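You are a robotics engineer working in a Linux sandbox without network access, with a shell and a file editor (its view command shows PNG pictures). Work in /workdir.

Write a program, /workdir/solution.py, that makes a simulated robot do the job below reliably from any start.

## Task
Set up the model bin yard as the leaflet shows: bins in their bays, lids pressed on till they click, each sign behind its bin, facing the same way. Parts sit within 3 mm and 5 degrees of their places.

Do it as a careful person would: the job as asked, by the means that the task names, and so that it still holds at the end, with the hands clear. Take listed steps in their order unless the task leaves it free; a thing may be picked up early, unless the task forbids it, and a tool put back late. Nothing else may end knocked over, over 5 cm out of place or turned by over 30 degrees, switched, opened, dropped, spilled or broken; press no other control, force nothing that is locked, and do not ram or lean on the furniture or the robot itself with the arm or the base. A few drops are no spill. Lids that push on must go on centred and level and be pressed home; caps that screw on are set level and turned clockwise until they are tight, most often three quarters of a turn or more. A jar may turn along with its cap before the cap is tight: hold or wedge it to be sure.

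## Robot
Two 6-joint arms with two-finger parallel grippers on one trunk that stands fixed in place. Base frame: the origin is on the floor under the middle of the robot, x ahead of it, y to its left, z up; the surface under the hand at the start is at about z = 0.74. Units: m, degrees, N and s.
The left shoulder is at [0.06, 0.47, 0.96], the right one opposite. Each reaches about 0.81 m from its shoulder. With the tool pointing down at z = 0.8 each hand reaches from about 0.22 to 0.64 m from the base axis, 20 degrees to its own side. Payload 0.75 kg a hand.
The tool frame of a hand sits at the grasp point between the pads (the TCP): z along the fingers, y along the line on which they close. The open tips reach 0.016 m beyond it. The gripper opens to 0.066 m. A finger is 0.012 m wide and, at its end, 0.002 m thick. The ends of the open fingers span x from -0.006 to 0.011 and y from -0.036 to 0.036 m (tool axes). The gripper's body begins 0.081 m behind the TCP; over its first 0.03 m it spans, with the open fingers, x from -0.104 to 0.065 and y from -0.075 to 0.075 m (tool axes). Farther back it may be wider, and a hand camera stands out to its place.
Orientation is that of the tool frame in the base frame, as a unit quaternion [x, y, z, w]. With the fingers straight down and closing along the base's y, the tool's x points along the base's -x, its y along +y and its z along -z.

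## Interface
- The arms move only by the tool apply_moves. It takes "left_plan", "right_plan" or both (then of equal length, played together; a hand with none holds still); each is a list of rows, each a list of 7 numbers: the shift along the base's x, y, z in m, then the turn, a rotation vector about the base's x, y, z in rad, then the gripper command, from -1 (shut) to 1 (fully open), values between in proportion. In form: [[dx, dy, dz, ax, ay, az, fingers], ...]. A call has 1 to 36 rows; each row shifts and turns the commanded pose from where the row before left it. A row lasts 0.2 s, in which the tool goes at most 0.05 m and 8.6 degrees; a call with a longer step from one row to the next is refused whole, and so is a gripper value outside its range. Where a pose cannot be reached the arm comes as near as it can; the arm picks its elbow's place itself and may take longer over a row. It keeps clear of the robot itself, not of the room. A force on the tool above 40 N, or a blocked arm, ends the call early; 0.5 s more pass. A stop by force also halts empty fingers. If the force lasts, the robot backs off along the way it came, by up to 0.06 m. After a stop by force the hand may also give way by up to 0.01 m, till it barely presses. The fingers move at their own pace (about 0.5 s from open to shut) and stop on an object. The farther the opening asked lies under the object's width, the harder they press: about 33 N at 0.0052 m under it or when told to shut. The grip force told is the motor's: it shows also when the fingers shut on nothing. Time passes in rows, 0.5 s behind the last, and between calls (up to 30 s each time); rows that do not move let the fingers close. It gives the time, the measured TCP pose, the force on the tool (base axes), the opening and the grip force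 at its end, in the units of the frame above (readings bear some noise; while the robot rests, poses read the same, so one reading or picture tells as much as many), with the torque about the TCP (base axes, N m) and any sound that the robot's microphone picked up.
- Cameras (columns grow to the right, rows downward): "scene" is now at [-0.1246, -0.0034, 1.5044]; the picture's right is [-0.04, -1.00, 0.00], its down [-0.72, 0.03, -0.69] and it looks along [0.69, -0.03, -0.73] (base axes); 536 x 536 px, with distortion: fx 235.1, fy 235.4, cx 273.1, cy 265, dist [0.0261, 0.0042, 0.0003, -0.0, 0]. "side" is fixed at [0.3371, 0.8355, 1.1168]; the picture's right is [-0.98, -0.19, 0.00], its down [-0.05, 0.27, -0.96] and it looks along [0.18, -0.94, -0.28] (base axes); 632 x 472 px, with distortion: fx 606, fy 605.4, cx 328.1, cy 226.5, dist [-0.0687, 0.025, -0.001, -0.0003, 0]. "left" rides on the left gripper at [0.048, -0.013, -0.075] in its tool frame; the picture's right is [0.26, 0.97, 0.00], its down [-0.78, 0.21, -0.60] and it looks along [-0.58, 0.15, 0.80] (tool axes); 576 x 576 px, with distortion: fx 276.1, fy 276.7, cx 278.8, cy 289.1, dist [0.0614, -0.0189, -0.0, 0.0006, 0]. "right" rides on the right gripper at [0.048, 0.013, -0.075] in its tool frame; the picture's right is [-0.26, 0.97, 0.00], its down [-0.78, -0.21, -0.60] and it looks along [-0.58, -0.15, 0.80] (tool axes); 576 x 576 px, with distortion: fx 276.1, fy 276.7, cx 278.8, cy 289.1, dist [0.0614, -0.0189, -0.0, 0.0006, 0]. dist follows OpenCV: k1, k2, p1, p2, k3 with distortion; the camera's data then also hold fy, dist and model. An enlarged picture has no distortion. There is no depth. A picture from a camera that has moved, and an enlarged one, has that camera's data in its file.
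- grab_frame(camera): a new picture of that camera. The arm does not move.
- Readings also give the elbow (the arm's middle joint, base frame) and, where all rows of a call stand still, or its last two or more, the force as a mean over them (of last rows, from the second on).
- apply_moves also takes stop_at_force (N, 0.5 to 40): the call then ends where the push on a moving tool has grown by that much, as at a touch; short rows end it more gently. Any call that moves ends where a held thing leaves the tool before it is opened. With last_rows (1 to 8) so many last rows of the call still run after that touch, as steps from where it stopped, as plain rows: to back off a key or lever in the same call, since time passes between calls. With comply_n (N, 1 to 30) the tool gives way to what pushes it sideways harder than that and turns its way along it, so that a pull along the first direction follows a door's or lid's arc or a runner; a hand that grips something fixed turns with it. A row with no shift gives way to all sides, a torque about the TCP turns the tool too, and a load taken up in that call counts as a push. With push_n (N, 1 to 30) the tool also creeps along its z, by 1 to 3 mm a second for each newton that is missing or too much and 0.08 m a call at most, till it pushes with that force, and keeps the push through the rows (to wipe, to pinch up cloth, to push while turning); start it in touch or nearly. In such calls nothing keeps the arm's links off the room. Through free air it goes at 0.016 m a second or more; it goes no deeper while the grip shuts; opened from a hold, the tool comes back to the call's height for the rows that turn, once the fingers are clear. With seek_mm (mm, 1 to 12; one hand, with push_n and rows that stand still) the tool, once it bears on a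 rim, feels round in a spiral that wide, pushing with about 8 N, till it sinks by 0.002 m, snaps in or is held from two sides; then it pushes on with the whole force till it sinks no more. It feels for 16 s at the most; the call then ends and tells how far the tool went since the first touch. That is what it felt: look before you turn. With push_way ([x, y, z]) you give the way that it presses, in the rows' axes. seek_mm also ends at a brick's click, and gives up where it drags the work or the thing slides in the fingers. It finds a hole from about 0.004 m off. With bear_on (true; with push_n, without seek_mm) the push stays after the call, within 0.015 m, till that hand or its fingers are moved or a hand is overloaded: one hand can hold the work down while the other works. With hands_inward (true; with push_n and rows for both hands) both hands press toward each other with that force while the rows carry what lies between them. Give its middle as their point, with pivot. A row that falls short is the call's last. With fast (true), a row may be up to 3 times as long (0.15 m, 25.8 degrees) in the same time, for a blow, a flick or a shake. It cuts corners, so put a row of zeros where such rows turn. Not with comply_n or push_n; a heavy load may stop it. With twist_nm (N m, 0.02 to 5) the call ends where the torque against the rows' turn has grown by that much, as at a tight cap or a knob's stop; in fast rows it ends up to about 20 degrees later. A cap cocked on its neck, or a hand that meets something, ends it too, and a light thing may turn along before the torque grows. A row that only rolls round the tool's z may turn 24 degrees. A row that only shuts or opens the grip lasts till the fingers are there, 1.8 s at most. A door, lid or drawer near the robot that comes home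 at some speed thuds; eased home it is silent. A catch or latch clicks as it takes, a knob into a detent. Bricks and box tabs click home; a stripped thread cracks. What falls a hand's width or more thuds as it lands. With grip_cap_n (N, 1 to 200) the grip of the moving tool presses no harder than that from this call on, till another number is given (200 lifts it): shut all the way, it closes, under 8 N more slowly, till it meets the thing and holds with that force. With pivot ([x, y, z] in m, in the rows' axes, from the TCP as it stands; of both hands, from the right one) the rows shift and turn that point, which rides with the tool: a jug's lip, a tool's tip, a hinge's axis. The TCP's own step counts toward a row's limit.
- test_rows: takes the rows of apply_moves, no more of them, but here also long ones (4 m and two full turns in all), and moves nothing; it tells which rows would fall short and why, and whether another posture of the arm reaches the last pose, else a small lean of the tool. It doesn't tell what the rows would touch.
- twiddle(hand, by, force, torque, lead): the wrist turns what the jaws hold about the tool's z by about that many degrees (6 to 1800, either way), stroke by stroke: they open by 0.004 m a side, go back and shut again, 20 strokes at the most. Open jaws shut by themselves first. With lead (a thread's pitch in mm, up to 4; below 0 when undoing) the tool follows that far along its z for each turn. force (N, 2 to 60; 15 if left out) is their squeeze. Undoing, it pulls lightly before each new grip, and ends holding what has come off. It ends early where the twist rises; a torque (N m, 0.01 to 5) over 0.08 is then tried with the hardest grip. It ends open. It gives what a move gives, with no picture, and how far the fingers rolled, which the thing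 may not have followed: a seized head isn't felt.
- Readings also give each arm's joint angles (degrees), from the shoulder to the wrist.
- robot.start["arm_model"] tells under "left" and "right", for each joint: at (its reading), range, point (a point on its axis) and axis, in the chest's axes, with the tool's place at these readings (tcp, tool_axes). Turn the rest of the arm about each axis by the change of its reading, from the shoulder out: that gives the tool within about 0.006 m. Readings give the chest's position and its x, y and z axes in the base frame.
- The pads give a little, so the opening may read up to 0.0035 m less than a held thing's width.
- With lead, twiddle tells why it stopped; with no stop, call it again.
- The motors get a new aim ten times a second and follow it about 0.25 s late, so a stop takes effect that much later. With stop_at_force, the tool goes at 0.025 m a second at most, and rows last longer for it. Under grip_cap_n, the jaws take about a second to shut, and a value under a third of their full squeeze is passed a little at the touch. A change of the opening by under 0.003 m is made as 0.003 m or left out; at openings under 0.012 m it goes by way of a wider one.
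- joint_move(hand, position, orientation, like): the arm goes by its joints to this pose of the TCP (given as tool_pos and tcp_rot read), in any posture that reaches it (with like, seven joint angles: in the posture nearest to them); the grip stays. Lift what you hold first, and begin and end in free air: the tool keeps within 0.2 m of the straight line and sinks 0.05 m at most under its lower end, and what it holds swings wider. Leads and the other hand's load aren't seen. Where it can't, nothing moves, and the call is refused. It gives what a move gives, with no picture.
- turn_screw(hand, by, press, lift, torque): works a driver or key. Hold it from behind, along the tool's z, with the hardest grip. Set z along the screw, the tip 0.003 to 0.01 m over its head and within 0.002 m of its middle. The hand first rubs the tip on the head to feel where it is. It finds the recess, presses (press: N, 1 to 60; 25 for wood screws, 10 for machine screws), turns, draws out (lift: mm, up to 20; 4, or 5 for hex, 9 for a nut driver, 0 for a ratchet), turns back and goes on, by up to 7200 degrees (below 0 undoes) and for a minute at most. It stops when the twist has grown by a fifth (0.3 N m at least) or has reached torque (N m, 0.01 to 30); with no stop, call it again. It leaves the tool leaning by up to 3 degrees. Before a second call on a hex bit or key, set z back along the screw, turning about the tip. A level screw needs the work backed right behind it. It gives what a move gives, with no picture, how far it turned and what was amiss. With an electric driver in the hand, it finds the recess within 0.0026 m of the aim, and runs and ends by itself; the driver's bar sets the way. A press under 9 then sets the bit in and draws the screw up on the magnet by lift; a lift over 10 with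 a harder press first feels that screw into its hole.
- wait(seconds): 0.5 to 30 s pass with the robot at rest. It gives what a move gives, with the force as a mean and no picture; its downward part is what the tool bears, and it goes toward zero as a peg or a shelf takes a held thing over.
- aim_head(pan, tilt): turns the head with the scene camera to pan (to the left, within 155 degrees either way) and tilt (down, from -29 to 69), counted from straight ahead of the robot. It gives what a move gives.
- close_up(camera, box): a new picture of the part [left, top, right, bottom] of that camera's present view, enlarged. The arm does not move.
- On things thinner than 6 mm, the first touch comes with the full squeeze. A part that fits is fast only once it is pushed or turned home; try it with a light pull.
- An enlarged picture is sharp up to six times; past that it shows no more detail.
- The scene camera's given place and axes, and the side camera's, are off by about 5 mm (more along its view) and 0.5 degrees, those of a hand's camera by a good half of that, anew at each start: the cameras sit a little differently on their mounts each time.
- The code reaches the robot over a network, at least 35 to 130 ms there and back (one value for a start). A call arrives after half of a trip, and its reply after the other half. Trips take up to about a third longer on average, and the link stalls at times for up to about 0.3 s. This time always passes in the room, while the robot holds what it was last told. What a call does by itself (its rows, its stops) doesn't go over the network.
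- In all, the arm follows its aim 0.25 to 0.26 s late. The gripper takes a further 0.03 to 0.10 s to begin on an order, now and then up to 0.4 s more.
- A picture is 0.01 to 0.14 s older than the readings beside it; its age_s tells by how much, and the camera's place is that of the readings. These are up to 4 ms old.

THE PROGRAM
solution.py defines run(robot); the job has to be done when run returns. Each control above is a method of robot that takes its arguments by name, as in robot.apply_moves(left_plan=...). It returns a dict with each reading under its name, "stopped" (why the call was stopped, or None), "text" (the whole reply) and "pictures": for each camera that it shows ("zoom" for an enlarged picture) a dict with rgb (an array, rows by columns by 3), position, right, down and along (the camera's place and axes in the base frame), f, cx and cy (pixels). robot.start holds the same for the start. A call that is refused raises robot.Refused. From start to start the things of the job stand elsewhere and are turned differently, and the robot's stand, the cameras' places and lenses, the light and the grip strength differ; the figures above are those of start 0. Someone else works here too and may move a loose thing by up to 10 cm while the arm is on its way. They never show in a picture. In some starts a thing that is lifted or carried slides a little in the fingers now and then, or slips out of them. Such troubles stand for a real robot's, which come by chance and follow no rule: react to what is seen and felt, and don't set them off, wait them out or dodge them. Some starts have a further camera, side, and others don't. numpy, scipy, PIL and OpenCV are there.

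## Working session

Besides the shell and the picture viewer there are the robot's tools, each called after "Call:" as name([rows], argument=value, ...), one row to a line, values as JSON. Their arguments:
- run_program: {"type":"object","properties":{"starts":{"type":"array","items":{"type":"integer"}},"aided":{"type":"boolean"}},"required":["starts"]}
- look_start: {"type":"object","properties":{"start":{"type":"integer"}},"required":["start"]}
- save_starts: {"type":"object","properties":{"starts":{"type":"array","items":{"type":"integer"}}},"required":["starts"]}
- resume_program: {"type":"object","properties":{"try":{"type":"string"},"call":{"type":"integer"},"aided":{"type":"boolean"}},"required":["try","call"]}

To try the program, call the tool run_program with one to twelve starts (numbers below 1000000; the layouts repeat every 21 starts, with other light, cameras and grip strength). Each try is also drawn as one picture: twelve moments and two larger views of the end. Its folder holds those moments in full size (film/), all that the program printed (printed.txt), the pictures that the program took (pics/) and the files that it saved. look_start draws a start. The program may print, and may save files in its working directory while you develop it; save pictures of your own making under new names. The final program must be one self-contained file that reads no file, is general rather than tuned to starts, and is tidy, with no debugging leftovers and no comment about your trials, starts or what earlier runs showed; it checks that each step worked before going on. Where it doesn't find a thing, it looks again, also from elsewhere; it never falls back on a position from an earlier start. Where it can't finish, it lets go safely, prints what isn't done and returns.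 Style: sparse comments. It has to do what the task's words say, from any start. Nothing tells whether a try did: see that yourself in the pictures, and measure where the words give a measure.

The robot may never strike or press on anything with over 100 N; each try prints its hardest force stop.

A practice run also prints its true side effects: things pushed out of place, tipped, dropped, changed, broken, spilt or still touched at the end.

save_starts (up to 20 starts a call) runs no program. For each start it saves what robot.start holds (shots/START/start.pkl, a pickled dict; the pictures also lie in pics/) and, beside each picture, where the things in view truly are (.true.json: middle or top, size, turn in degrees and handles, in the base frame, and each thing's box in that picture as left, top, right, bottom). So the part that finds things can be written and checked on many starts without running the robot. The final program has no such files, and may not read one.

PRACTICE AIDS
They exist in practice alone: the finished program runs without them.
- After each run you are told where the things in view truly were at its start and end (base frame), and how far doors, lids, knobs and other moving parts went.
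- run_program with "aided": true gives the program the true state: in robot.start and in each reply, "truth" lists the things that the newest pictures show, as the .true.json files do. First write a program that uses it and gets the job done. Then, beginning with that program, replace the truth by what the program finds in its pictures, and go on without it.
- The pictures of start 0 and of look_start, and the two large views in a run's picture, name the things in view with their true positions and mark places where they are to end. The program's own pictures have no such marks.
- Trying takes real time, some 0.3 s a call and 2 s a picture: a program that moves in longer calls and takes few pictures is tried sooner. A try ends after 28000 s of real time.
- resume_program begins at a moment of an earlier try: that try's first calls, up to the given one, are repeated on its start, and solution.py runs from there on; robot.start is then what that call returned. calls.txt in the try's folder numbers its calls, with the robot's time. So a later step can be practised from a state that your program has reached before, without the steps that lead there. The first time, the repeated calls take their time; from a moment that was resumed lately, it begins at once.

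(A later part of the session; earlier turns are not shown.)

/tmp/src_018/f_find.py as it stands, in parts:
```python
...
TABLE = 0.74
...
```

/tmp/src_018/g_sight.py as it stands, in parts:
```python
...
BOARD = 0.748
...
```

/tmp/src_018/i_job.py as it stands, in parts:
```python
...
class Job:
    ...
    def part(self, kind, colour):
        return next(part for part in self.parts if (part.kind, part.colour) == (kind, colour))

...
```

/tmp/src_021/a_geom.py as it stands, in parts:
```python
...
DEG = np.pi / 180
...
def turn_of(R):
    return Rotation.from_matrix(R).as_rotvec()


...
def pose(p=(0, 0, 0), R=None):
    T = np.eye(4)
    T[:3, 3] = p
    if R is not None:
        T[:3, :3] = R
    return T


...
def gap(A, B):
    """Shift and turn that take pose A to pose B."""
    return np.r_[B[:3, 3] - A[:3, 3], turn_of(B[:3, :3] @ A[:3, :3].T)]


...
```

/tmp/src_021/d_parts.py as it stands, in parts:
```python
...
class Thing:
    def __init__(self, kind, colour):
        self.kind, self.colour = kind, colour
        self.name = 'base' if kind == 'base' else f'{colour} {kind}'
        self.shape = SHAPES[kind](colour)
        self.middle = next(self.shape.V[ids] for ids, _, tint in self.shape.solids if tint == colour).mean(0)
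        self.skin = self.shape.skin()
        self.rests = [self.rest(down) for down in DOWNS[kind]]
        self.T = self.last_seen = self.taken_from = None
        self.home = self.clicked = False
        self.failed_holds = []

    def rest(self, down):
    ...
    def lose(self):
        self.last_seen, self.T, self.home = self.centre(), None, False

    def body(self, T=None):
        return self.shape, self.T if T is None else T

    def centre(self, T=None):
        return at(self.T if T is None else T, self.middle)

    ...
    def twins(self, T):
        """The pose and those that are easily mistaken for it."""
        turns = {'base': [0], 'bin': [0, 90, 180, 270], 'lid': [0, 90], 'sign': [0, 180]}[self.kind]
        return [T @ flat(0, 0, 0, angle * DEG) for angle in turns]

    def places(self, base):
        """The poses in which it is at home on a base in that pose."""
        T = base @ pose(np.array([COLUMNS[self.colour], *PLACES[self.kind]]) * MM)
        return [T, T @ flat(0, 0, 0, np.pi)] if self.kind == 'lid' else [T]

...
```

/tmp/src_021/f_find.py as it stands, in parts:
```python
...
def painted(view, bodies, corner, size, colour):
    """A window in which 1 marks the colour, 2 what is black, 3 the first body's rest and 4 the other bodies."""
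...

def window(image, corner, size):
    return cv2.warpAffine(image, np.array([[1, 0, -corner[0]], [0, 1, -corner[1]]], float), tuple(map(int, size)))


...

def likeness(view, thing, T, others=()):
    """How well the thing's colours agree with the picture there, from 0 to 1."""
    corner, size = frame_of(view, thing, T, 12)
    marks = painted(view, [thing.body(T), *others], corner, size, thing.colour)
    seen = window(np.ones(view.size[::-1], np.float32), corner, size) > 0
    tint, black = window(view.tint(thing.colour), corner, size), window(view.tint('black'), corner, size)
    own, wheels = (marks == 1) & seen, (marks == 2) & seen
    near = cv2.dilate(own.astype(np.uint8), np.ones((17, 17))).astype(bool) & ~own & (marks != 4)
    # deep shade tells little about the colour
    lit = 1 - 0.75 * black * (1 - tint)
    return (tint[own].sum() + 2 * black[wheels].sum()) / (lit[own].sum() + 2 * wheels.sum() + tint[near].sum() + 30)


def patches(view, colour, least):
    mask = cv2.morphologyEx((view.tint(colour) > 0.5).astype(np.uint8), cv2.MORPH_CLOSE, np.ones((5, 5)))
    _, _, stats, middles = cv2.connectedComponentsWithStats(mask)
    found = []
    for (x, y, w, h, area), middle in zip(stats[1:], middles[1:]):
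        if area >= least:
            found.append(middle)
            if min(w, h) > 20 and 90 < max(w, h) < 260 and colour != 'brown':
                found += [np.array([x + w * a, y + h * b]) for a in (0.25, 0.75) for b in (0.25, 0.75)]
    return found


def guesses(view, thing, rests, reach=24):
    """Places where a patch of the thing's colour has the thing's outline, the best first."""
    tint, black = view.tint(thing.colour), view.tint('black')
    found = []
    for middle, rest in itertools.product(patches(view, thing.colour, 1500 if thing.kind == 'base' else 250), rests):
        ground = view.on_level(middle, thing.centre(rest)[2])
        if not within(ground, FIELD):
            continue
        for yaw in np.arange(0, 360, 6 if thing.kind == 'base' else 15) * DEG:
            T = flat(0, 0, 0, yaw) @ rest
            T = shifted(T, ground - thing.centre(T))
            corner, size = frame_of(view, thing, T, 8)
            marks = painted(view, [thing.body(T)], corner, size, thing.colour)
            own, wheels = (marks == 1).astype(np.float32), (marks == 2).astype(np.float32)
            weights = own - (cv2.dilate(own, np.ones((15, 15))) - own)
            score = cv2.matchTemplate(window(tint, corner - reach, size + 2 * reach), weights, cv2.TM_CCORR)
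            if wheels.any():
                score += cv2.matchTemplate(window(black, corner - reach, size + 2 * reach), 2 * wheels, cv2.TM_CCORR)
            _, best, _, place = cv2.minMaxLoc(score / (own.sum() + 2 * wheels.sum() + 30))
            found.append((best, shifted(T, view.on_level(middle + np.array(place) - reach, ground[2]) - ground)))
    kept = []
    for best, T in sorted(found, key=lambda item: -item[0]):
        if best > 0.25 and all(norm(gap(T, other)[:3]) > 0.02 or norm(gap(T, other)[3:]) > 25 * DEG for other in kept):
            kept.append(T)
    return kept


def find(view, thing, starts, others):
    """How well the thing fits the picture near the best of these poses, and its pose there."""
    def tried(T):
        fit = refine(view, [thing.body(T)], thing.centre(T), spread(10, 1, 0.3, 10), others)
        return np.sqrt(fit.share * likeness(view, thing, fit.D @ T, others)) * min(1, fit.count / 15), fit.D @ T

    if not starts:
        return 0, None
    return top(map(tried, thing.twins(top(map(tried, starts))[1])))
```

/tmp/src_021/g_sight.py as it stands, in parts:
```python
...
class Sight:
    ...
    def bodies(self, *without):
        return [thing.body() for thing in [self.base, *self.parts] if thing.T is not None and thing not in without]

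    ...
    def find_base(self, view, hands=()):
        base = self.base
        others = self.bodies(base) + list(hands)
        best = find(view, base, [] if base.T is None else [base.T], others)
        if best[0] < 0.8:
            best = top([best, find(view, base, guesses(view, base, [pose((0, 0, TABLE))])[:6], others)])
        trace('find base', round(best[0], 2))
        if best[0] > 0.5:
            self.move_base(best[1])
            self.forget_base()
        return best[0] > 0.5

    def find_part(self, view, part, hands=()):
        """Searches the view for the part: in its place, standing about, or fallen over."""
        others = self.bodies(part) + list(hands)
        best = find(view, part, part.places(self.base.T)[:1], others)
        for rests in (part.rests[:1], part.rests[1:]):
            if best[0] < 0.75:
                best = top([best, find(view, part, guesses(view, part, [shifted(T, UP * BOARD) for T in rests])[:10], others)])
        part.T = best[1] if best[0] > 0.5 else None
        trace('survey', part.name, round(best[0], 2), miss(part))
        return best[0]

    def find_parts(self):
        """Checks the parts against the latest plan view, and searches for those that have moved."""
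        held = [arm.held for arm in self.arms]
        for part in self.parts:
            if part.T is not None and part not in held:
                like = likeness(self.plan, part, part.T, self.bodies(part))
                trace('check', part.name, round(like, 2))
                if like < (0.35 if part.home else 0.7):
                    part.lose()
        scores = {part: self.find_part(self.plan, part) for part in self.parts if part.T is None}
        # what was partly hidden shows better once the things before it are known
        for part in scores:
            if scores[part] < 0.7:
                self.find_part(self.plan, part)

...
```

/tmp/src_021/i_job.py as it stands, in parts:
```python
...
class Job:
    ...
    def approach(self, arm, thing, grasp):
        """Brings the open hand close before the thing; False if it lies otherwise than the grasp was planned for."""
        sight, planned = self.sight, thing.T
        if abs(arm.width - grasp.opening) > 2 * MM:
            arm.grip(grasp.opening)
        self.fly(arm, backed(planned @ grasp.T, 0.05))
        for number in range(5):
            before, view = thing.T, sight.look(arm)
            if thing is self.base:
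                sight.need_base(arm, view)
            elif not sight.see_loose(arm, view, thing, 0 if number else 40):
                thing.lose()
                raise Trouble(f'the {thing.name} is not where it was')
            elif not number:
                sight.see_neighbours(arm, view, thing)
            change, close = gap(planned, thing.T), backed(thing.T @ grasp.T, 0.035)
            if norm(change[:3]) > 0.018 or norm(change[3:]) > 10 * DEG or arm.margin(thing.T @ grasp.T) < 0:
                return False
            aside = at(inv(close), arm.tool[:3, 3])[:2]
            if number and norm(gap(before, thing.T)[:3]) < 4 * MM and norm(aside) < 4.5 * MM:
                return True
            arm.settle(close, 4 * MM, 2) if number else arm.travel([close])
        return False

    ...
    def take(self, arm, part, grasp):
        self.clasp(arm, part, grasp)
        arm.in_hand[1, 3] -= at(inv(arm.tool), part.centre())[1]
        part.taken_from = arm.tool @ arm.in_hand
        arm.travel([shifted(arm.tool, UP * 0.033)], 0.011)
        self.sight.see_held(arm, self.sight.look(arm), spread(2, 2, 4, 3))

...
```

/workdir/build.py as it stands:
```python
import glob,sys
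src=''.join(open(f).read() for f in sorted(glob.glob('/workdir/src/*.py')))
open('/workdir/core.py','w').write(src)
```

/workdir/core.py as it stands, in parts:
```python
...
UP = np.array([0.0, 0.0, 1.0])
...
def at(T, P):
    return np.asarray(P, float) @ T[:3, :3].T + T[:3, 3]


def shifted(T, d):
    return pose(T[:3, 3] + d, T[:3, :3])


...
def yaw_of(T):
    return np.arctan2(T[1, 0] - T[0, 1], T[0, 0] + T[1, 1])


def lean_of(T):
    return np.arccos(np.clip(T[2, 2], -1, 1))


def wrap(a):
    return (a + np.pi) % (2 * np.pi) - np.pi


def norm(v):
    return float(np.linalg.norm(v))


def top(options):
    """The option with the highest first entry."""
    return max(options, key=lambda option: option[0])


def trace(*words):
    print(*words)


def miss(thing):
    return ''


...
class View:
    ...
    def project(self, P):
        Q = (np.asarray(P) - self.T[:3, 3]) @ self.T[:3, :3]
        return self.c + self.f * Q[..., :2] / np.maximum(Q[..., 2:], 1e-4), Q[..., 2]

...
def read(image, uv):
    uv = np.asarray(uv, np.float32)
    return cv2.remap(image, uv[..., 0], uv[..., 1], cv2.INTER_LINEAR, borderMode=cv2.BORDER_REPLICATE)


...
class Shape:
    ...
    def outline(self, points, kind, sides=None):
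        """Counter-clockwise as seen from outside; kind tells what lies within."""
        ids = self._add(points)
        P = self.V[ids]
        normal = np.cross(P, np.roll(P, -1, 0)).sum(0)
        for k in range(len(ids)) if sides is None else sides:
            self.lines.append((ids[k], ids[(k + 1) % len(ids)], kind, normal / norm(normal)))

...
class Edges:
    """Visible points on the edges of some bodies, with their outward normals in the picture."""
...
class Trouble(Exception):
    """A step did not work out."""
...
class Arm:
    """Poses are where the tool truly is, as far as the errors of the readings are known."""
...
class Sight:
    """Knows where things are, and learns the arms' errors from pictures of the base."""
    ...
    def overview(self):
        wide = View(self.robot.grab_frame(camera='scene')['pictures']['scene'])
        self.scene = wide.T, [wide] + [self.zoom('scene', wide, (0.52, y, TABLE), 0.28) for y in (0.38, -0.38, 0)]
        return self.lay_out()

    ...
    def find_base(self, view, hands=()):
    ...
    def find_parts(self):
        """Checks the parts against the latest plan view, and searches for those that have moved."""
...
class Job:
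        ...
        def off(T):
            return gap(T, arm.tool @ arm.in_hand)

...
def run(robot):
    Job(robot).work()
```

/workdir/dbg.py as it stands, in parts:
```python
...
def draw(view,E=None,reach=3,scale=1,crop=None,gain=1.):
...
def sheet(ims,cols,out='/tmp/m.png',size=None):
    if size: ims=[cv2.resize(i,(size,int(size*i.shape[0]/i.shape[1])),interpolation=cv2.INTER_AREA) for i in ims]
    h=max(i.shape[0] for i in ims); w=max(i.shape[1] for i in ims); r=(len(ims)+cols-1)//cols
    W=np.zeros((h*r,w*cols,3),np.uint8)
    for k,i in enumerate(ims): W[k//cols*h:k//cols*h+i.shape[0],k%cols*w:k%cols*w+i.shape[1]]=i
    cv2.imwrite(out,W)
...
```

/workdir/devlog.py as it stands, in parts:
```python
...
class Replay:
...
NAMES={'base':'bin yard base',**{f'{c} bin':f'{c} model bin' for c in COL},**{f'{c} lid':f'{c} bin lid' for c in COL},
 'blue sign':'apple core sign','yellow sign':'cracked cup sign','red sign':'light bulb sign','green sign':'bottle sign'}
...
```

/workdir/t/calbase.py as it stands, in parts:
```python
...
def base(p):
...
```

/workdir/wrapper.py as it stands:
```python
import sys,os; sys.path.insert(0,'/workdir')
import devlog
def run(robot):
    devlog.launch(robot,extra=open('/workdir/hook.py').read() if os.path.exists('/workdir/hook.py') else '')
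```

View /tmp/m.png

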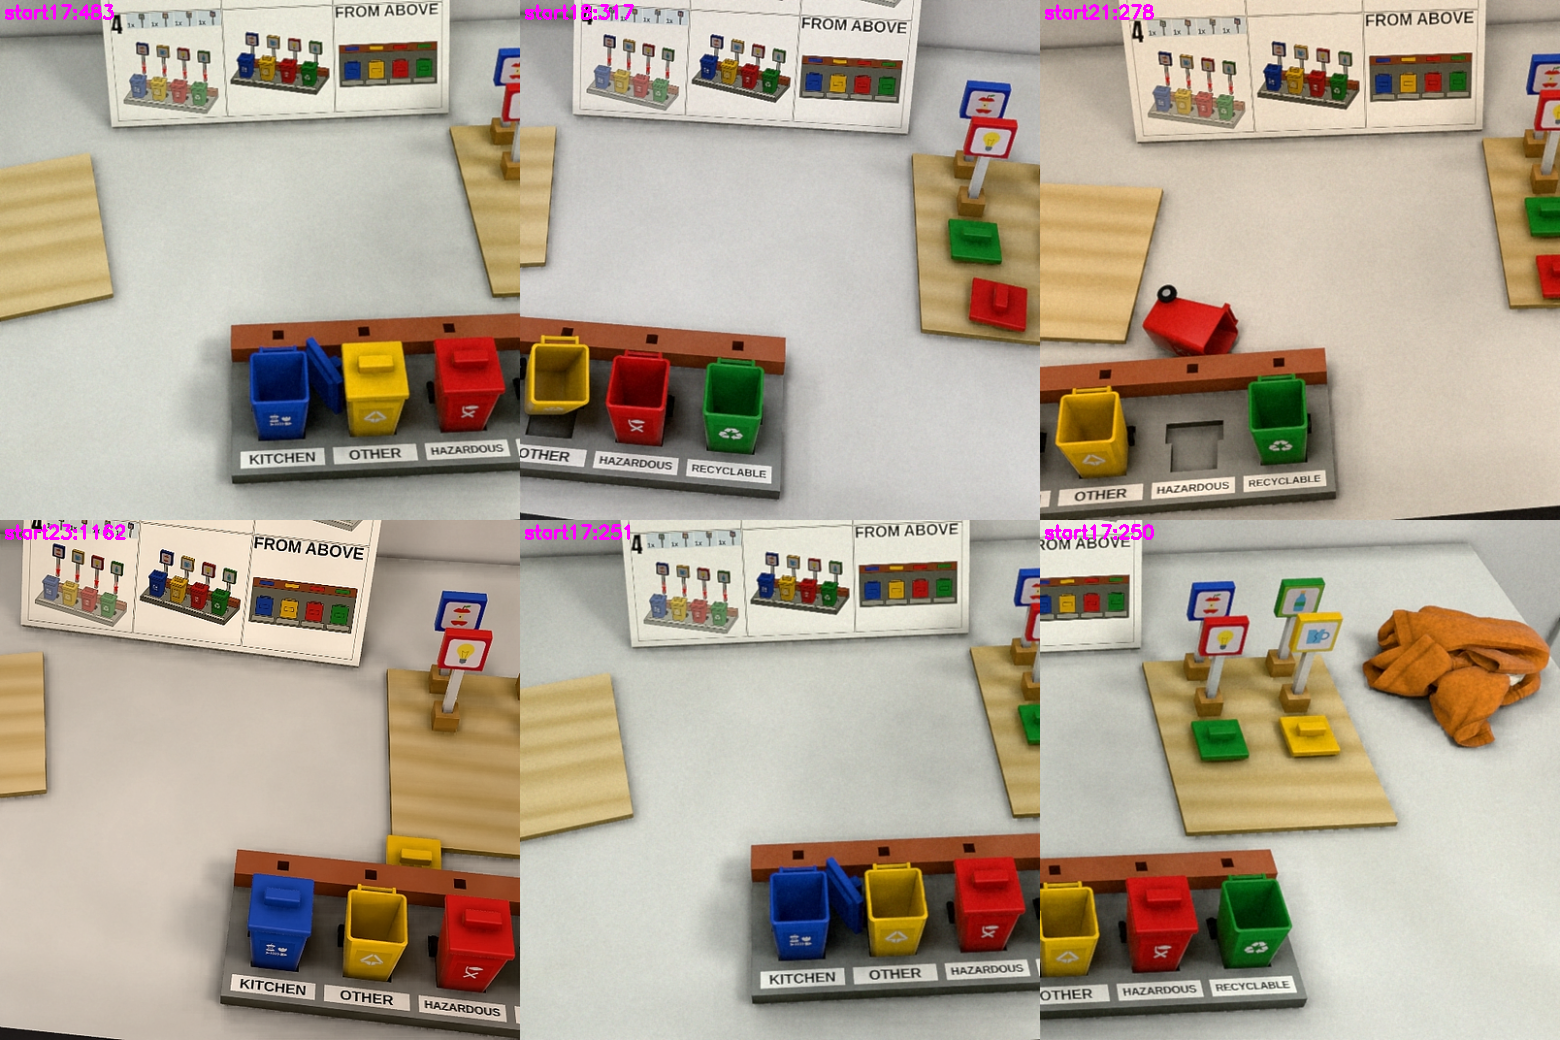

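```bash
cd /workdir && cat t/survey.py && ./py - <<'EOF'
import re
def sub(f,a,b):
    s=open(f).read(); assert s.count(a)==1,(f,a,s.count(a)); open(f,'w').write(s.replace(a,b))
f='src/f_find.py'
sub(f,'''def likeness(view, thing, T, others=()):
    """How well the thing's colours agree with the picture there, from 0 to 1."""
''','''def likeness(view, thing, T, others=(), unaided=False):
    """How well the thing's colours agree with the picture there, from 0 to 1; unaided, where no other body has them."""
''')
sub(f,'''    # deep shade tells''','''    if unaided:
        for body in others:
            own &= painted(view, [body], corner, size, thing.colour) != 1
    # deep shade tells''')
sub(f,"likeness(view, thing, fit.D @ T, others))","likeness(view, thing, fit.D @ T, others, True))")
sub(f,'''    if not starts:
        return 0, None
    return top(map(tried, thing.twins(top(map(tried, starts))[1])))''','''    found = [(score, T) for score, T in map(tried, starts) if not thing.refuted(T)]
    return top(map(tried, thing.twins(top(found)[1]))) if found else (0, None)''')
s=open(f).read().replace('unaided','alone').replace('alone, where no other body has them','alone: where no other body has them'); open(f,'w').write(s)
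f='src/d_parts.py'
sub(f,"        self.failed_holds = []\n","        self.failed_holds, self.not_at = [], []\n")
sub(f,'''    def body(self''','''    def refuted(self, T):
        """Whether a close look has shown that it does not lie so."""
        return any(norm(self.centre(T) - self.centre(other)) < 0.012 and T[2, :3] @ other[2, :3] > 0.9 for other in self.not_at)

    def body(self''')
f='src/g_sight.py'
sub(f,'''        best = find(view, part, part.places(self.base.T)[:1], others)
        for rests in (part.rests[:1], part.rests[1:]):
            if best[0] < 0.75:
                best = top([best, find(view, part, guesses(view, part, [shifted(T, UP * BOARD) for T in rests])[:10], others)])
''','''        best = find(view, part, part.places(self.base.T)[:1] + ([] if part.T is None else [part.T]), others)
        for rests, odds in ((part.rests[:1], 1), (part.rests[1:], 0.75 if part.taken_from is None else 0.95)):
            if best[0] < 0.75:
                score, T = find(view, part, guesses(view, part, [shifted(T, UP * BOARD) for T in rests])[:10], others)
                best = top([best, (odds * score, T)])
''')
sub(f,'''                if like < (0.35 if part.home else 0.7):
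                    part.lose()
''','''                if not part.home and like < 0.7:
                    like, T = find(self.plan, part, [part.T], self.bodies(part))
                    part.T = T if like > 0.65 else part.T
                    trace('refit', round(like, 2), miss(part))
                if like < (0.35 if part.home else 0.65):
                    part.lose()
''')
sub(f,'''        part.T = best[1] if best[0] > 0.5 else None
''','''        part.T = best[1] if best[0] > 0.5 else None
''')
f='src/i_job.py'
sub(f,'''                thing.lose()
                raise Trouble(f'the {thing.name} is not where it was')''','''                thing.not_at.append(thing.T)
                thing.lose()
                raise Trouble(f'the {thing.name} is not where it was')''')
sub(f,'''        part.taken_from = arm.tool @ arm.in_hand
''','''        part.taken_from, part.not_at = arm.tool @ arm.in_hand, []
''')
EOF
./py build.py
```

```text
from dbg import *
import devlog,time,core,sys
core.trace=lambda *a:None
def truth_of(rp):
    T={}
    for n,k,r in rp.calls:
        t=r.get('truth')
        if t:
            for x in (t['things'] if isinstance(t,dict) else t): T[x['name']]=x
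    return T
NAMES={'base':'bin yard base',**{f'{c} bin':f'{c} model bin' for c in COLUMNS},**{f'{c} lid':f'{c} bin lid' for c in COLUMNS},
 'blue sign':'apple core sign','yellow sign':'cracked cup sign','red sign':'light bulb sign','green sign':'bottle sign'}
if __name__=='__main__':
  ims=[]
  for run in sys.argv[1:]:
    rp=devlog.Replay(run); T=truth_of(rp)
    arms=[Arm(rp,h) for h in('left','right')]; s=Sight(rp,arms)
    for a in arms: a.travel([a.rest],.045)
    t=time.time(); s.survey(); print(run,time.time()-t)
    for th in [s.base]+s.parts:
        tr=T.get(NAMES[th.name])
        if th.T is None: print(th.name,'none'); continue
        if tr is None: continue
        c=at(th.T,(th.shape.V.min(0)+th.shape.V.max(0))/2)
        print(f'{th.name:12s}',((c-tr['centre'])*1e3).round(),round(np.degrees(wrap(yaw_of(th.T)-np.radians(tr['yaw'])))),round(likeness(s.plan,th,th.T,s.bodies(th)),2))
    ims.append(draw(s.plan,Edges(s.plan,s.bodies()))[50:,100:-100])
  sheet(ims,2,size=950)
```

```bash
cd /workdir && cat > t/resurvey.py <<'EOF'
"""resurvey.py run...: searches every logged overview from scratch and lists what is wrongly found"""
from dbg import *
import devlog,time,core,sys
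core.trace=lambda *a:None
def one(d):
    rp=devlog.Replay(d); truth={}; out=[]
    idx=[i for i,(n,k,r) in enumerate(rp.calls) if n=='grab_frame' and k['camera']=='scene']
    for i in idx[:5]:
        truth={}
        for n,k,r in rp.calls[:i+4]:
            t=r.get('truth')
            if t:
                for x in (t['things'] if isinstance(t,dict) else t): truth[x['name']]=x
        rp.i=i-1; arms=[Arm(rp,h) for h in('left','right')]; s=Sight(rp,arms); t=time.time()
        if not s.find_base(s.overview()): print(d,i,'NO BASE'); continue
        if i>20:
            for p in s.parts: p.taken_from=np.eye(4) if lean(truth,p)>20 else None
        s.find_parts(); bad=[]
        for th in s.parts:
            tr=truth.get(devlog.NAMES[th.name])
            if th.T is None: bad.append(th.name+' none'); continue
            c=at(th.T,(th.shape.V.min(0)+th.shape.V.max(0))/2); e=(c-tr['centre'])*1e3; y=np.degrees(wrap(yaw_of(th.T)-np.radians(tr['yaw'])))
            if th.kind=='lid': y=(y+90)%180-90
            if norm(e)>22 or abs(y)>12 or abs(np.degrees(lean_of(th.T))-tr['tilt'])>15: bad.append(f"{th.name} {e.round()} y{y:.0f} t{np.degrees(lean_of(th.T)):.0f}/{tr['tilt']}")
        print(d,i,f'{time.time()-t:.0f}s',bad,flush=True)
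def lean(truth,p): return truth.get(devlog.NAMES[p.name],{}).get('tilt',0)
if __name__=='__main__':
    for r in sys.argv[1:]:
        for d in sorted(glob.glob(f'/workdir/runs/{r}*')): one(d.split('/')[-1])
EOF
(./py t/resurvey.py 021 019 > /tmp/a.txt 2>&1 &  ./py t/resurvey.py 020 018 > /tmp/b.txt 2>&1; wait); cat /tmp/a.txt /tmp/b.txt
```

```text
Still running in the background as job /tmp/bash_jobs.1000/bf503d60a1dd (pid 4907).
```

```bash
cat /tmp/a.txt /tmp/b.txt; top -bn1 | head -12
```

```text
021_start17 3 37s []
021_start17 74 48s ['red bin [ 7.  5. -1.] y91 t1/0']
021_start17 248 23s ['blue lid [ 5. 10. -9.] y52 t90/90']
021_start17 268 24s ['blue lid [ 5. 10. -9.] y52 t90/90']
021_start17 288 26s ['blue lid [ 5. 10. -9.] y52 t90/90']
021_start18 3 33s []
021_start18 171 25s ['yellow bin [ -6. -12. -11.] y-12 t0/26']
021_start18 184 22s ['yellow bin [ -6. -12. -11.] y-11 t0/26']
021_start18 196 38s ['yellow bin [ -6. -11. -11.] y-12 t0/26']
021_start18 208 28s ['yellow bin [ -6. -12. -11.] y-11 t0/26']
021_start21 3 77s ['blue bin [-29.   1.  -0.] y-176 t0/0', 'red bin [-22.   3.  -1.] y0 t0/0', 'green bin [-17.   7.   0.] y89 t1/0', 'blue lid [-15.  16.  -0.] y-89 t0/0', 'yellow lid [-19.  16.  -1.] y0 t1/0', 'red lid [-18.  13.  -0.] y0 t0/0', 'green lid [-20.  14.  -0.] y-0 t0/0', 'blue sign [-22.  14.  -3.] y0 t0/0', 'yellow sign [-18.  15.  -4.] y0 t0/0', 'red sign [-19.  14.  -3.] y4 t0/0', 'green sign [-21.  16.  -3.] y1 t0/0']
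021_start21 140 55s ['red bin [-28.   3.   2.] y-151 t91/85', 'yellow lid [-19.  15.  -1.] y0 t1/0', 'red lid [-18.  13.  -0.] y0 t0/0', 'green lid [-20.  14.  -0.] y-0 t0/0', 'blue sign [-22.  14.  -3.] y0 t0/0', 'yellow sign [-18.  15.  -4.] y0 t0/0', 'red sign [-19.  14.  -3.] y4 t0/0', 'green sign [-22.  16.  -3.] y1 t0/0']
021_start21 176 47s ['red bin [-28.   4.  12.] y-65 t85/85', 'yellow lid [-19.  16.  -1.] y0 t1/0', 'red lid [-18.  13.  -0.] y0 t0/0', 'green lid [-20.  14.  -0.] y-0 t0/0', 'blue sign [-23.  14.  -3.] y0 t0/0', 'yellow sign [-18.  15.  -4.] y0 t0/0', 'red sign [-19.  14.  -3.] y4 t0/0', 'green sign [-22.  17.  -3.] y1 t0/0']
021_start21 185 49s ['red bin [-33.   2.   8.] y-156 t85/85', 'yellow lid [-19.  15.  -1.] y-0 t1/0', 'red lid [-18.  13.  -0.] y-0 t0/0', 'green lid [-20.  14.  -0.] y-0 t0/0', 'blue sign [-23.  14.  -2.] y0 t0/0', 'yellow sign [-18.  15.  -4.] y0 t0/0', 'red sign [-19.  14.  -3.] y3 t0/0', 'green sign [-23.  17.  -3.] y1 t0/0']
021_start21 194 48s ['red bin [-28.   3.   2.] y-151 t91/85', 'yellow lid [-19.  15.  -1.] y0 t1/0', 'red lid [-18.  13.  -0.] y0 t0/0', 'green lid [-20.  14.  -0.] y-0 t0/0', 'blue sign [-22.  14.  -3.] y0 t0/0', 'yellow sign [-18.  15.  -4.] y0 t0/0', 'red sign [-19.  14.  -3.] y4 t0/0', 'green sign [-22.  16.  -3.] y1 t0/0']
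021_start23 3 22s []
021_start23 85 16s []
021_start23 310 31s ['green bin [-12.  -6.   0.] y-98 t0/0', 'yellow lid none']
021_start23 342 52s ['yellow bin none', 'yellow lid none']
021_start23 359 48s ['yellow bin [-21.  -1.  -8.] y178 t0/22', 'green bin [-12.  -6.  -0.] y-99 t0/0', 'yellow lid [-85.  40.   6.] y82 t0/5']
019_start13 3 43s ['red bin [-17.  -6.  -0.] y90 t1/0', 'yellow lid [-18.  13.  -1.] y-0 t0/0', 'green sign [-20.  13.  -3.] y3 t0/0']
019_start13 148 47s ['yellow lid [-18.  13.  -1.] y-0 t0/0', 'green sign [-20.  13.  -3.] y3 t0/0']
019_start13 542 46s ['blue bin [-4.  8. -1.] y89 t0/0', 'yellow lid none']
019_start14 3 32s []
019_start14 116 31s []
019_start14 454 26s []
020_start1 3 43s []
020_start1 442 36s ['green bin [-13.   6.  -0.] y-14 t0/0']
020_start15 3 43s []
020_start15 442 31s ['green bin [-13.   6.  -0.] y-14 t0/0']
020_start19 3 22s []
020_start19 425 25s []
020_start20 3 23s []
020_start20 442 24s []
020_start3 3 22s []
020_start3 493 23s []
020_start9 3 35s []
020_start9 420 25s []
018_start11 3 40s []
018_start11 81 27s []
018_start12 3 19s []
018_start7 3 33s ['red bin [ 3.  8. -0.] y90 t1/0']
018_start7 88 33s []
018_start7 103 39s []
018_start7 114 36s []
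top - 03:36:26 up  5:05,  0 users,  load average: 1.05, 1.35, 1.36
Tasks: 84 total, 2 running, 82 sleep, 0 d-sleep, 0 stopped, 0 zombie
%Cpu(s): 51.2 us,  0.0 sy,  0.0 ni, 48.8 id,  0.0 wa,  0.0 hi,  0.0 si,  0.0 st 
MiB Mem :   3984.7 total,   3036.2 free,    687.0 used,    488.6 buff/cache     
MiB Swap:      0.0 total,      0.0 free,      0.0 used.   3297.7 avail Mem 

  PID USER      PR  NI    VIRT    RES    SHR S  %CPU  %MEM     TIME+ COMMAND
 4911 agent     20   0  796024 418200  57104 R  93.9  10.2  15:45.14 python3.13
    1 root      10 -10   65888  13712   9968 S   0.0   0.3   1:08.82 process_a+
    2 root      20   0       0      0      0 S   0.0   0.0   0:00.00 kthreadd
    3 root      20   0       0      0      0 S   0.0   0.0   0:00.00 pool_work+
    4 root       0 -20       0      0      0 I   0.0   0.0   0:00.00 kworker/R+
```

```bash
cd /workdir && pkill -f resurvey; ./py - <<'EOF'
def sub(f,a,b):
    s=open(f).read(); assert s.count(a)==1,(f,a,s.count(a)); open(f,'w').write(s.replace(a,b))
sub('src/f_find.py','''    if alone:
        for body in others:
            own &= painted(view, [body], corner, size, thing.colour) != 1
''','''    for shape, other in others if alone else ():
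        if any(kind == thing.colour for _, _, kind in shape.solids):
            own &= painted(view, [(shape, other)], corner, size, thing.colour) != 1
''')
EOF
./py build.py; cat > /tmp/prof.py <<'EOF'
import sys; sys.path[:0]=['/workdir','/workdir/t']
from dbg import *
import devlog,core,cProfile,pstats
core.trace=lambda *a:None
rp=devlog.Replay('020_start1'); rp.i=2; arms=[Arm(rp,h) for h in('left','right')]; s=Sight(rp,arms)
def f(): s.find_base(s.overview()); s.find_parts()
cProfile.run('f()','/tmp/p'); pstats.Stats('/tmp/p').sort_stats('cumtime').print_stats(22)
EOF
./py /tmp/prof.py | cut -c1-150 | tail -28; cat py; env | grep -i thread
```

```text
   Ordered by: cumulative time
   List reduced from 285 to 22 due to restriction <22>

   ncalls  tottime  percall  cumtime  percall filename:lineno(function)
        1    0.000    0.000   47.632   47.632 {built-in method builtins.exec}
        1    0.000    0.000   47.632   47.632 <string>:1(<module>)
        1    0.000    0.000   47.632   47.632 /tmp/prof.py:6(f)
        1    0.000    0.000   46.219   46.219 /workdir/core.py:1004(find_parts)
       15    0.004    0.000   46.219    3.081 /workdir/core.py:992(find_part)
       19    0.434    0.023   38.070    2.004 /workdir/core.py:877(guesses)
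    14472   16.269    0.001   16.269    0.001 {matchTemplate}
     5140    0.038    0.000   15.352    0.003 {built-in method builtins.all}
   205246    0.180    0.000   15.317    0.000 /workdir/core.py:899(<genexpr>)
   217838    0.754    0.000   14.191    0.000 /workdir/core.py:67(gap)
   219290    2.706    0.000   11.513    0.000 /workdir/core.py:23(turn_of)
       35    0.001    0.000    9.084    0.260 /workdir/core.py:904(find)
      300    0.007    0.000    9.079    0.030 /workdir/core.py:906(tried)
      300    0.216    0.001    8.453    0.028 /workdir/core.py:391(refine)
     1152    0.626    0.001    6.229    0.005 /workdir/core.py:288(__init__)
     2304    1.069    0.000    4.962    0.002 /workdir/core.py:261(hidden)
68372/44654    0.013    0.000    2.987    0.000 {built-in method builtins.max}
       87    0.000    0.000    2.979    0.034 /workdir/core.py:88(top)
    15372    0.058    0.000    2.413    0.000 /workdir/core.py:839(window)
    15372    2.329    0.000    2.329    0.000 {warpAffine}


#!/bin/sh
cd /workdir; python3 build.py; OMP_NUM_THREADS=1 OPENBLAS_NUM_THREADS=1 PYTHONPATH=/workdir:$PYTHONPATH exec python3 "$@"
```

```bash
cd /workdir && ./py - <<'EOF'
def sub(f,a,b):
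    s=open(f).read(); assert s.count(a)==1,(f,a,s.count(a)); open(f,'w').write(s.replace(a,b))
sub('src/a_geom.py',"return Rotation.from_matrix(R).as_rotvec()","return cv2.Rodrigues(np.ascontiguousarray(R))[0].ravel()")
f='src/f_find.py'
sub(f,'''    for shape, other in others if alone else ():
        if any(kind == thing.colour for _, _, kind in shape.solids):
            own &= painted(view, [(shape, other)], corner, size, thing.colour) != 1
''','''    if alone:
        own &= ~claimed(view, others, corner, size, thing.colour)
''')
sub(f,'''def window(''','''def claimed(view, bodies, corner, size, colour):
    """Where in a window the bodies account for the colour."""
    mask = np.zeros(size[::-1], bool)
    for shape, T in bodies:
        if any(kind == colour for _, _, kind in shape.solids):
            mask |= painted(view, [(shape, T)], corner, size, colour) == 1
    return mask


def window(''')
sub(f,'''def patches(view, colour, least):
    mask = cv2.morphologyEx((view.tint(colour) > 0.5).astype(np.uint8), cv2.MORPH_CLOSE, np.ones((5, 5)))
''','''def patches(tint, colour, least):
    mask = cv2.morphologyEx((tint > 0.5).astype(np.uint8), cv2.MORPH_CLOSE, np.ones((5, 5)))
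''')
sub(f,'''def guesses(view, thing, rests, reach=24):
    """Places where a patch of the thing's colour has the thing's outline, the best first."""
    tint, black = view.tint(thing.colour), view.tint('black')
    found = []
    for middle, rest in itertools.product(patches(view, thing.colour, 1500''','''def guesses(view, thing, rests, others, count, reach=24):
    """The likeliest places where a patch of the thing's colour has the thing's outline."""
    taken = claimed(view, others, np.zeros(2), view.size, thing.colour).astype(np.uint8)
    tint, black = view.tint(thing.colour) * (1 - cv2.dilate(taken, np.ones((5, 5)))), view.tint('black')
    found = []
    for middle, rest in itertools.product(patches(tint, thing.colour, 1500''')
sub(f,'''        if best > 0.25 and all(norm(gap(T, other)[:3]) > 0.02 or norm(gap(T, other)[3:]) > 25 * DEG for other in kept):
            kept.append(T)
''','''        if best < 0.25 or len(kept) == count:
            break
        if all(norm(off[:3]) > 0.02 or norm(off[3:]) > 25 * DEG for off in (gap(T, other) for other in kept)):
            kept.append(T)
''')
f='src/g_sight.py'
sub(f,"guesses(view, base, [pose((0, 0, TABLE))])[:6]","guesses(view, base, [pose((0, 0, TABLE))], others, 6)")
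sub(f,"for T in rests])[:10], others)","for T in rests], others, 10), others)")
EOF
./py /tmp/prof.py | cut -c1-150 | tail -28 | head -12; (./py t/resurvey.py 021_start17 021_start23 019_start13 > /tmp/a.txt 2>&1 &  ./py t/resurvey.py 020  > /tmp/b.txt 2>&1; wait); cat /tmp/a.txt /tmp/b.txt
```

```text
   Ordered by: cumulative time
   List reduced from 286 to 22 due to restriction <22>

   ncalls  tottime  percall  cumtime  percall filename:lineno(function)
        1    0.000    0.000   29.328   29.328 {built-in method builtins.exec}
        1    0.000    0.000   29.328   29.328 <string>:1(<module>)
        1    0.000    0.000   29.328   29.328 /tmp/prof.py:6(f)
        1    0.000    0.000   28.055   28.055 /workdir/core.py:1015(find_parts)
       15    0.003    0.000   28.055    1.870 /workdir/core.py:1003(find_part)
       19    0.383    0.020   19.294    1.015 /workdir/core.py:885(guesses)
    12264   13.772    0.001   13.772    0.001 {matchTemplate}
       35    0.001    0.000    9.497    0.271 /workdir/core.py:915(find)
021_start17 3 19s []
021_start17 74 24s ['red bin [ 7.  5. -1.] y91 t1/0']
021_start17 248 12s ['blue lid [ 4. 10. -8.] y52 t90/90']
021_start17 268 12s ['blue lid [ 14.  18. -24.] y-74 t0/90']
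021_start17 288 12s ['blue lid [ 5. 10. -9.] y52 t90/90']
021_start23 3 16s []
021_start23 85 12s []
021_start23 310 29s ['green bin [-12.  -6.   0.] y-98 t0/0', 'yellow lid [ 294. -185.   20.] y-88 t90/5', 'yellow sign none']
021_start23 342 46s ['yellow bin none', 'yellow lid [ 293. -184.   22.] y-89 t90/5', 'yellow sign none']
021_start23 359 27s ['yellow bin [-21.  -1.  -8.] y178 t0/22', 'green bin [-12.  -6.  -0.] y-99 t0/0']
019_start13 3 27s ['red bin [-17.  -6.  -0.] y90 t1/0', 'yellow lid [-18.  13.  -1.] y-0 t0/0', 'green sign [-20.  13.  -3.] y3 t0/0']
019_start13 148 30s ['yellow lid [-18.  13.  -1.] y-0 t0/0', 'green sign [-20.  13.  -3.] y3 t0/0']
019_start13 542 35s ['yellow lid [147.  -9. -58.] y-1 t90/0', 'yellow sign none']
020_start1 3 27s []
020_start1 442 21s []
020_start15 3 28s []
020_start15 442 24s []
020_start19 3 16s []
020_start19 425 20s []
020_start20 3 15s []
020_start20 442 21s []
020_start3 3 15s []
020_start3 493 21s []
020_start9 3 25s []
020_start9 420 23s ['green bin [-15.   3.  -0.] y-102 t0/0']
```

```bash
cd /workdir && cat > /tmp/ty.py <<'EOF'
import sys; sys.path[:0]=['/workdir','/workdir/t']
from dbg import *
import devlog,core
core.trace=lambda *a:None
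ims=[]
for run,i in (('019_start13',542),('021_start23',310),('020_start9',420)):
    rp=devlog.Replay(run); rp.i=i-1; arms=[Arm(rp,h) for h in('left','right')]; s=Sight(rp,arms); v=s.overview(); s.find_base(v)
    c=v.project(s.base.centre())[0].astype(int); sl=np.s_[c[1]-220:c[1]+100,c[0]-200:c[0]+200]
    for p in s.parts: p.T=p.places(s.base.T)[0] if p.kind=='bin' or run[:3]!='021' else None
    ims.append(draw(v,Edges(v,s.bodies()),scale=1)[sl]); ims.append(np.dstack([v.tint('green'),v.tint('yellow'),np.maximum(v.tint('red'),v.tint('yellow'))])[sl].__mul__(255).astype(np.uint8))
    print([(p.name,round(likeness(v,p,p.T,s.bodies(p)),2),round(find(v,p,[p.T],s.bodies(p))[0],2)) for p in s.parts if p.T is not None])
    p=s.parts[1]; uv=v.project(at(p.T,[[0,-.024,.04],[0,.0,.09],[0.015,.015,.088]]))[0].astype(int); print([v.hsv[y,x] for x,y in uv],v.white)
sheet([cv2.resize(i,None,fx=1.6,fy=1.6) for i in ims],2)
EOF
./py /tmp/ty.py
```

```text
[('blue bin', np.float64(0.91), np.float64(0.89)), ('yellow bin', np.float64(0.86), np.float64(0.91)), ('red bin', np.float64(0.89), np.float64(0.89)), ('green bin', np.float64(0.88), np.float64(0.77)), ('blue lid', np.float64(0.84), np.float64(0.77)), ('yellow lid', np.float64(0.82), np.float64(0.78)), ('red lid', np.float64(0.83), np.float64(0.83)), ('green lid', np.float64(0.76), np.float64(0.56)), ('blue sign', np.float64(0.29), np.float64(0.42)), ('yellow sign', np.float64(0.29), np.float64(0.44)), ('red sign', np.float64(0.29), np.float64(0.84)), ('green sign', np.float64(0.3), np.float64(0.45))]
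[array([44.008,  0.543, 85.505], dtype=float32), array([ 46.264,   0.978, 157.278], dtype=float32), array([ 41.741,   0.889, 139.518], dtype=float32)] 148.25645446777344
[('blue bin', np.float64(0.92), np.float64(0.66)), ('yellow bin', np.float64(0.88), np.float64(0.93)), ('red bin', np.float64(0.9), np.float64(0.64)), ('green bin', np.float64(0.86), np.float64(0.7))]
[array([ 45.426,   0.579, 132.785], dtype=float32), array([43.591,  0.999, 99.774], dtype=float32), array([ 45.412,   0.991, 146.077], dtype=float32)] 177.32444763183594
[('blue bin', np.float64(0.79), np.float64(0.87)), ('yellow bin', np.float64(0.81), np.float64(0.6)), ('red bin', np.float64(0.79), np.float64(0.87)), ('green bin', np.float64(0.81), np.float64(0.69)), ('blue lid', np.float64(0.97), np.float64(0.84)), ('yellow lid', np.float64(0.95), np.float64(0.94)), ('red lid', np.float64(0.97), np.float64(0.9)), ('green lid', np.float64(0.92), np.float64(0.72)), ('blue sign', np.float64(0.68), np.float64(0.82)), ('yellow sign', np.float64(0.64), np.float64(0.76)), ('red sign', np.float64(0.67), np.float64(0.86)), ('green sign', np.float64(0.7), np.float64(0.86))]
[array([ 43.332,   0.572, 102.495], dtype=float32), array([ 46.512,   0.966, 192.901], dtype=float32), array([ 46.499,   0.979, 183.345], dtype=float32)] 178.72003173828125
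```

View /tmp/m.png

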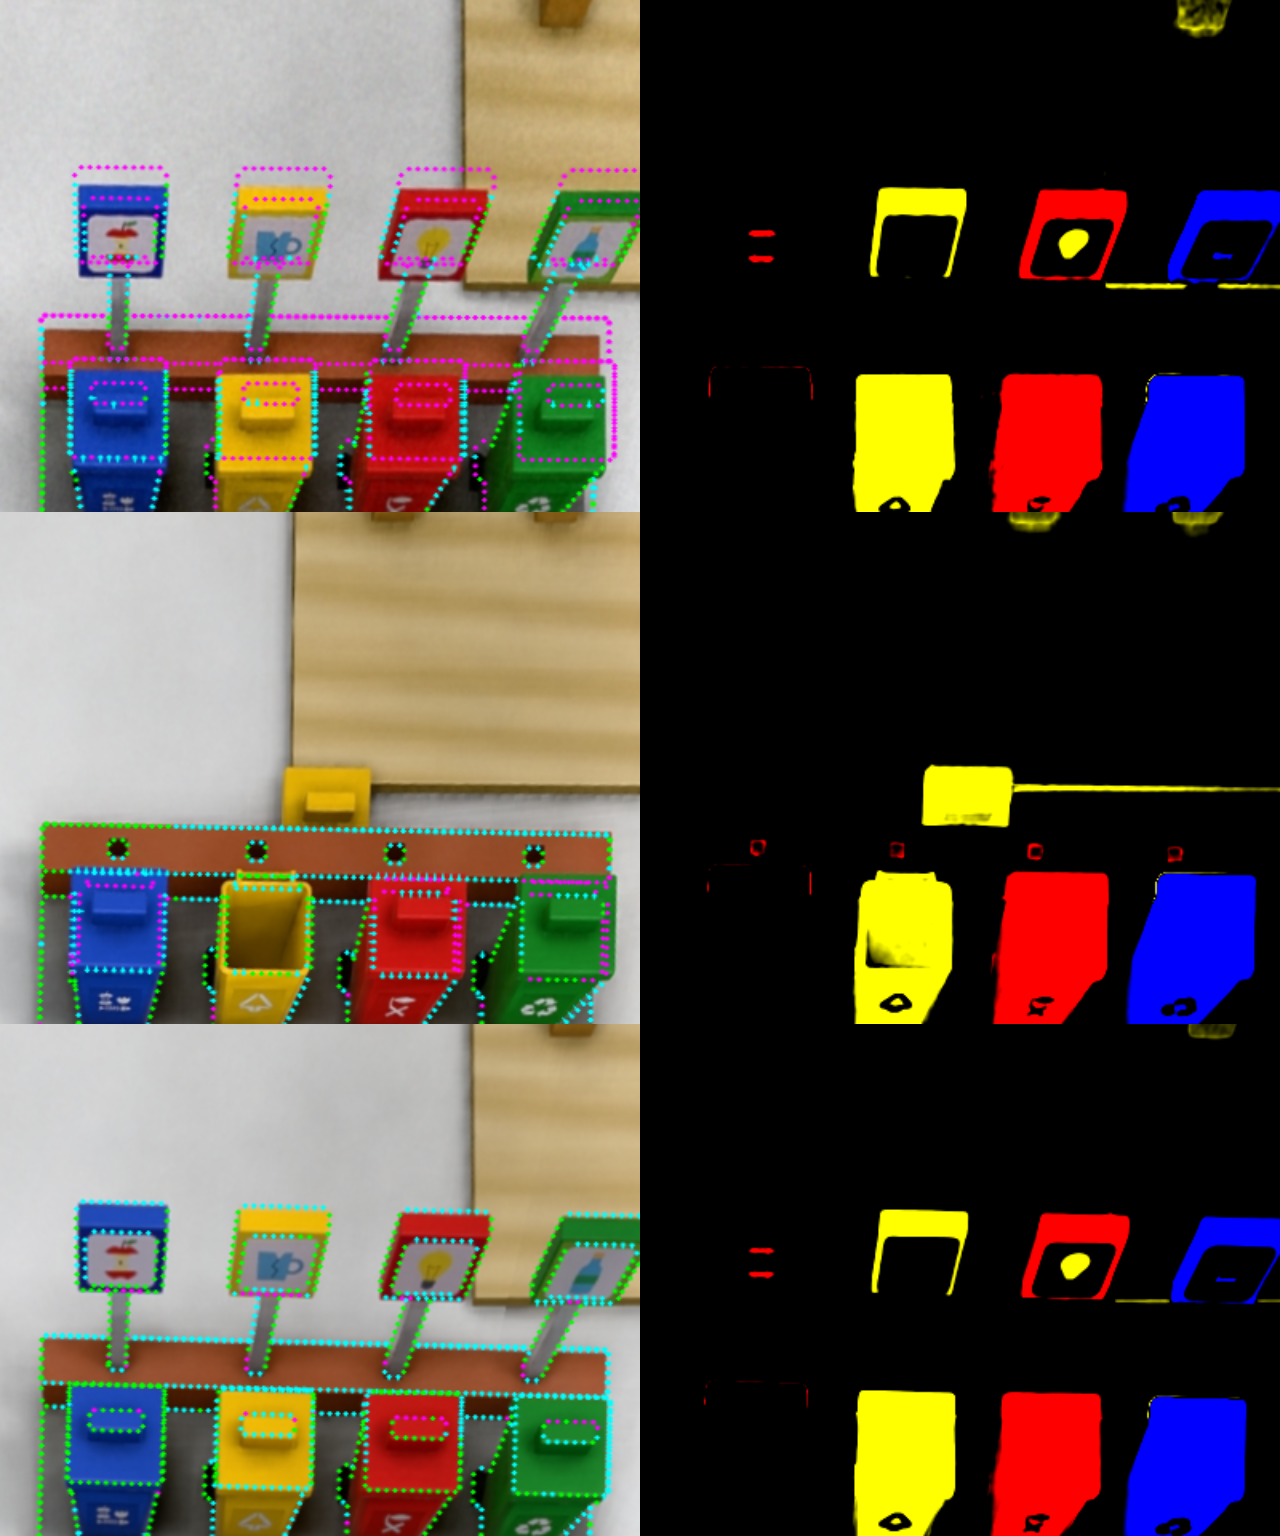

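```bash
cd /workdir && ./py - <<'EOF'
def sub(f,a,b):
    s=open(f).read(); assert s.count(a)==1,(f,a,s.count(a)); open(f,'w').write(s.replace(a,b))
f='src/g_sight.py'
sub(f,'''    def find_part(self, view, part, hands=()):''','''    def find_part(self, view, part, hands=(), fallen=True):''')
sub(f,'''        for rests, odds in ((part.rests[:1], 1), (part.rests[1:], 0.75 if part.taken_from is None else 0.95)):
            if best[0] < 0.75:
''','''        for rests, odds in ((part.rests[:1], 1), (part.rests[1:], fallen * (0.75 if part.taken_from is None else 0.95))):
            if best[0] < 0.75 * odds:
''')
sub(f,"self.find_part(self.plan, part) for part in self.parts if part.T is None}","self.find_part(self.plan, part, fallen=False) for part in self.parts if part.T is None}")
EOF
cp wrapper.py solution.py; ./py /tmp/prof.py | cut -c1-150 | tail -28 | head -8
```

```text
   Ordered by: cumulative time
   List reduced from 286 to 22 due to restriction <22>

   ncalls  tottime  percall  cumtime  percall filename:lineno(function)
        1    0.000    0.000   13.503   13.503 {built-in method builtins.exec}
        1    0.000    0.000   13.503   13.503 <string>:1(<module>)
        1    0.000    0.000   13.503   13.503 /tmp/prof.py:6(f)
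        1    0.000    0.000   12.210   12.210 /workdir/core.py:1015(find_parts)
```

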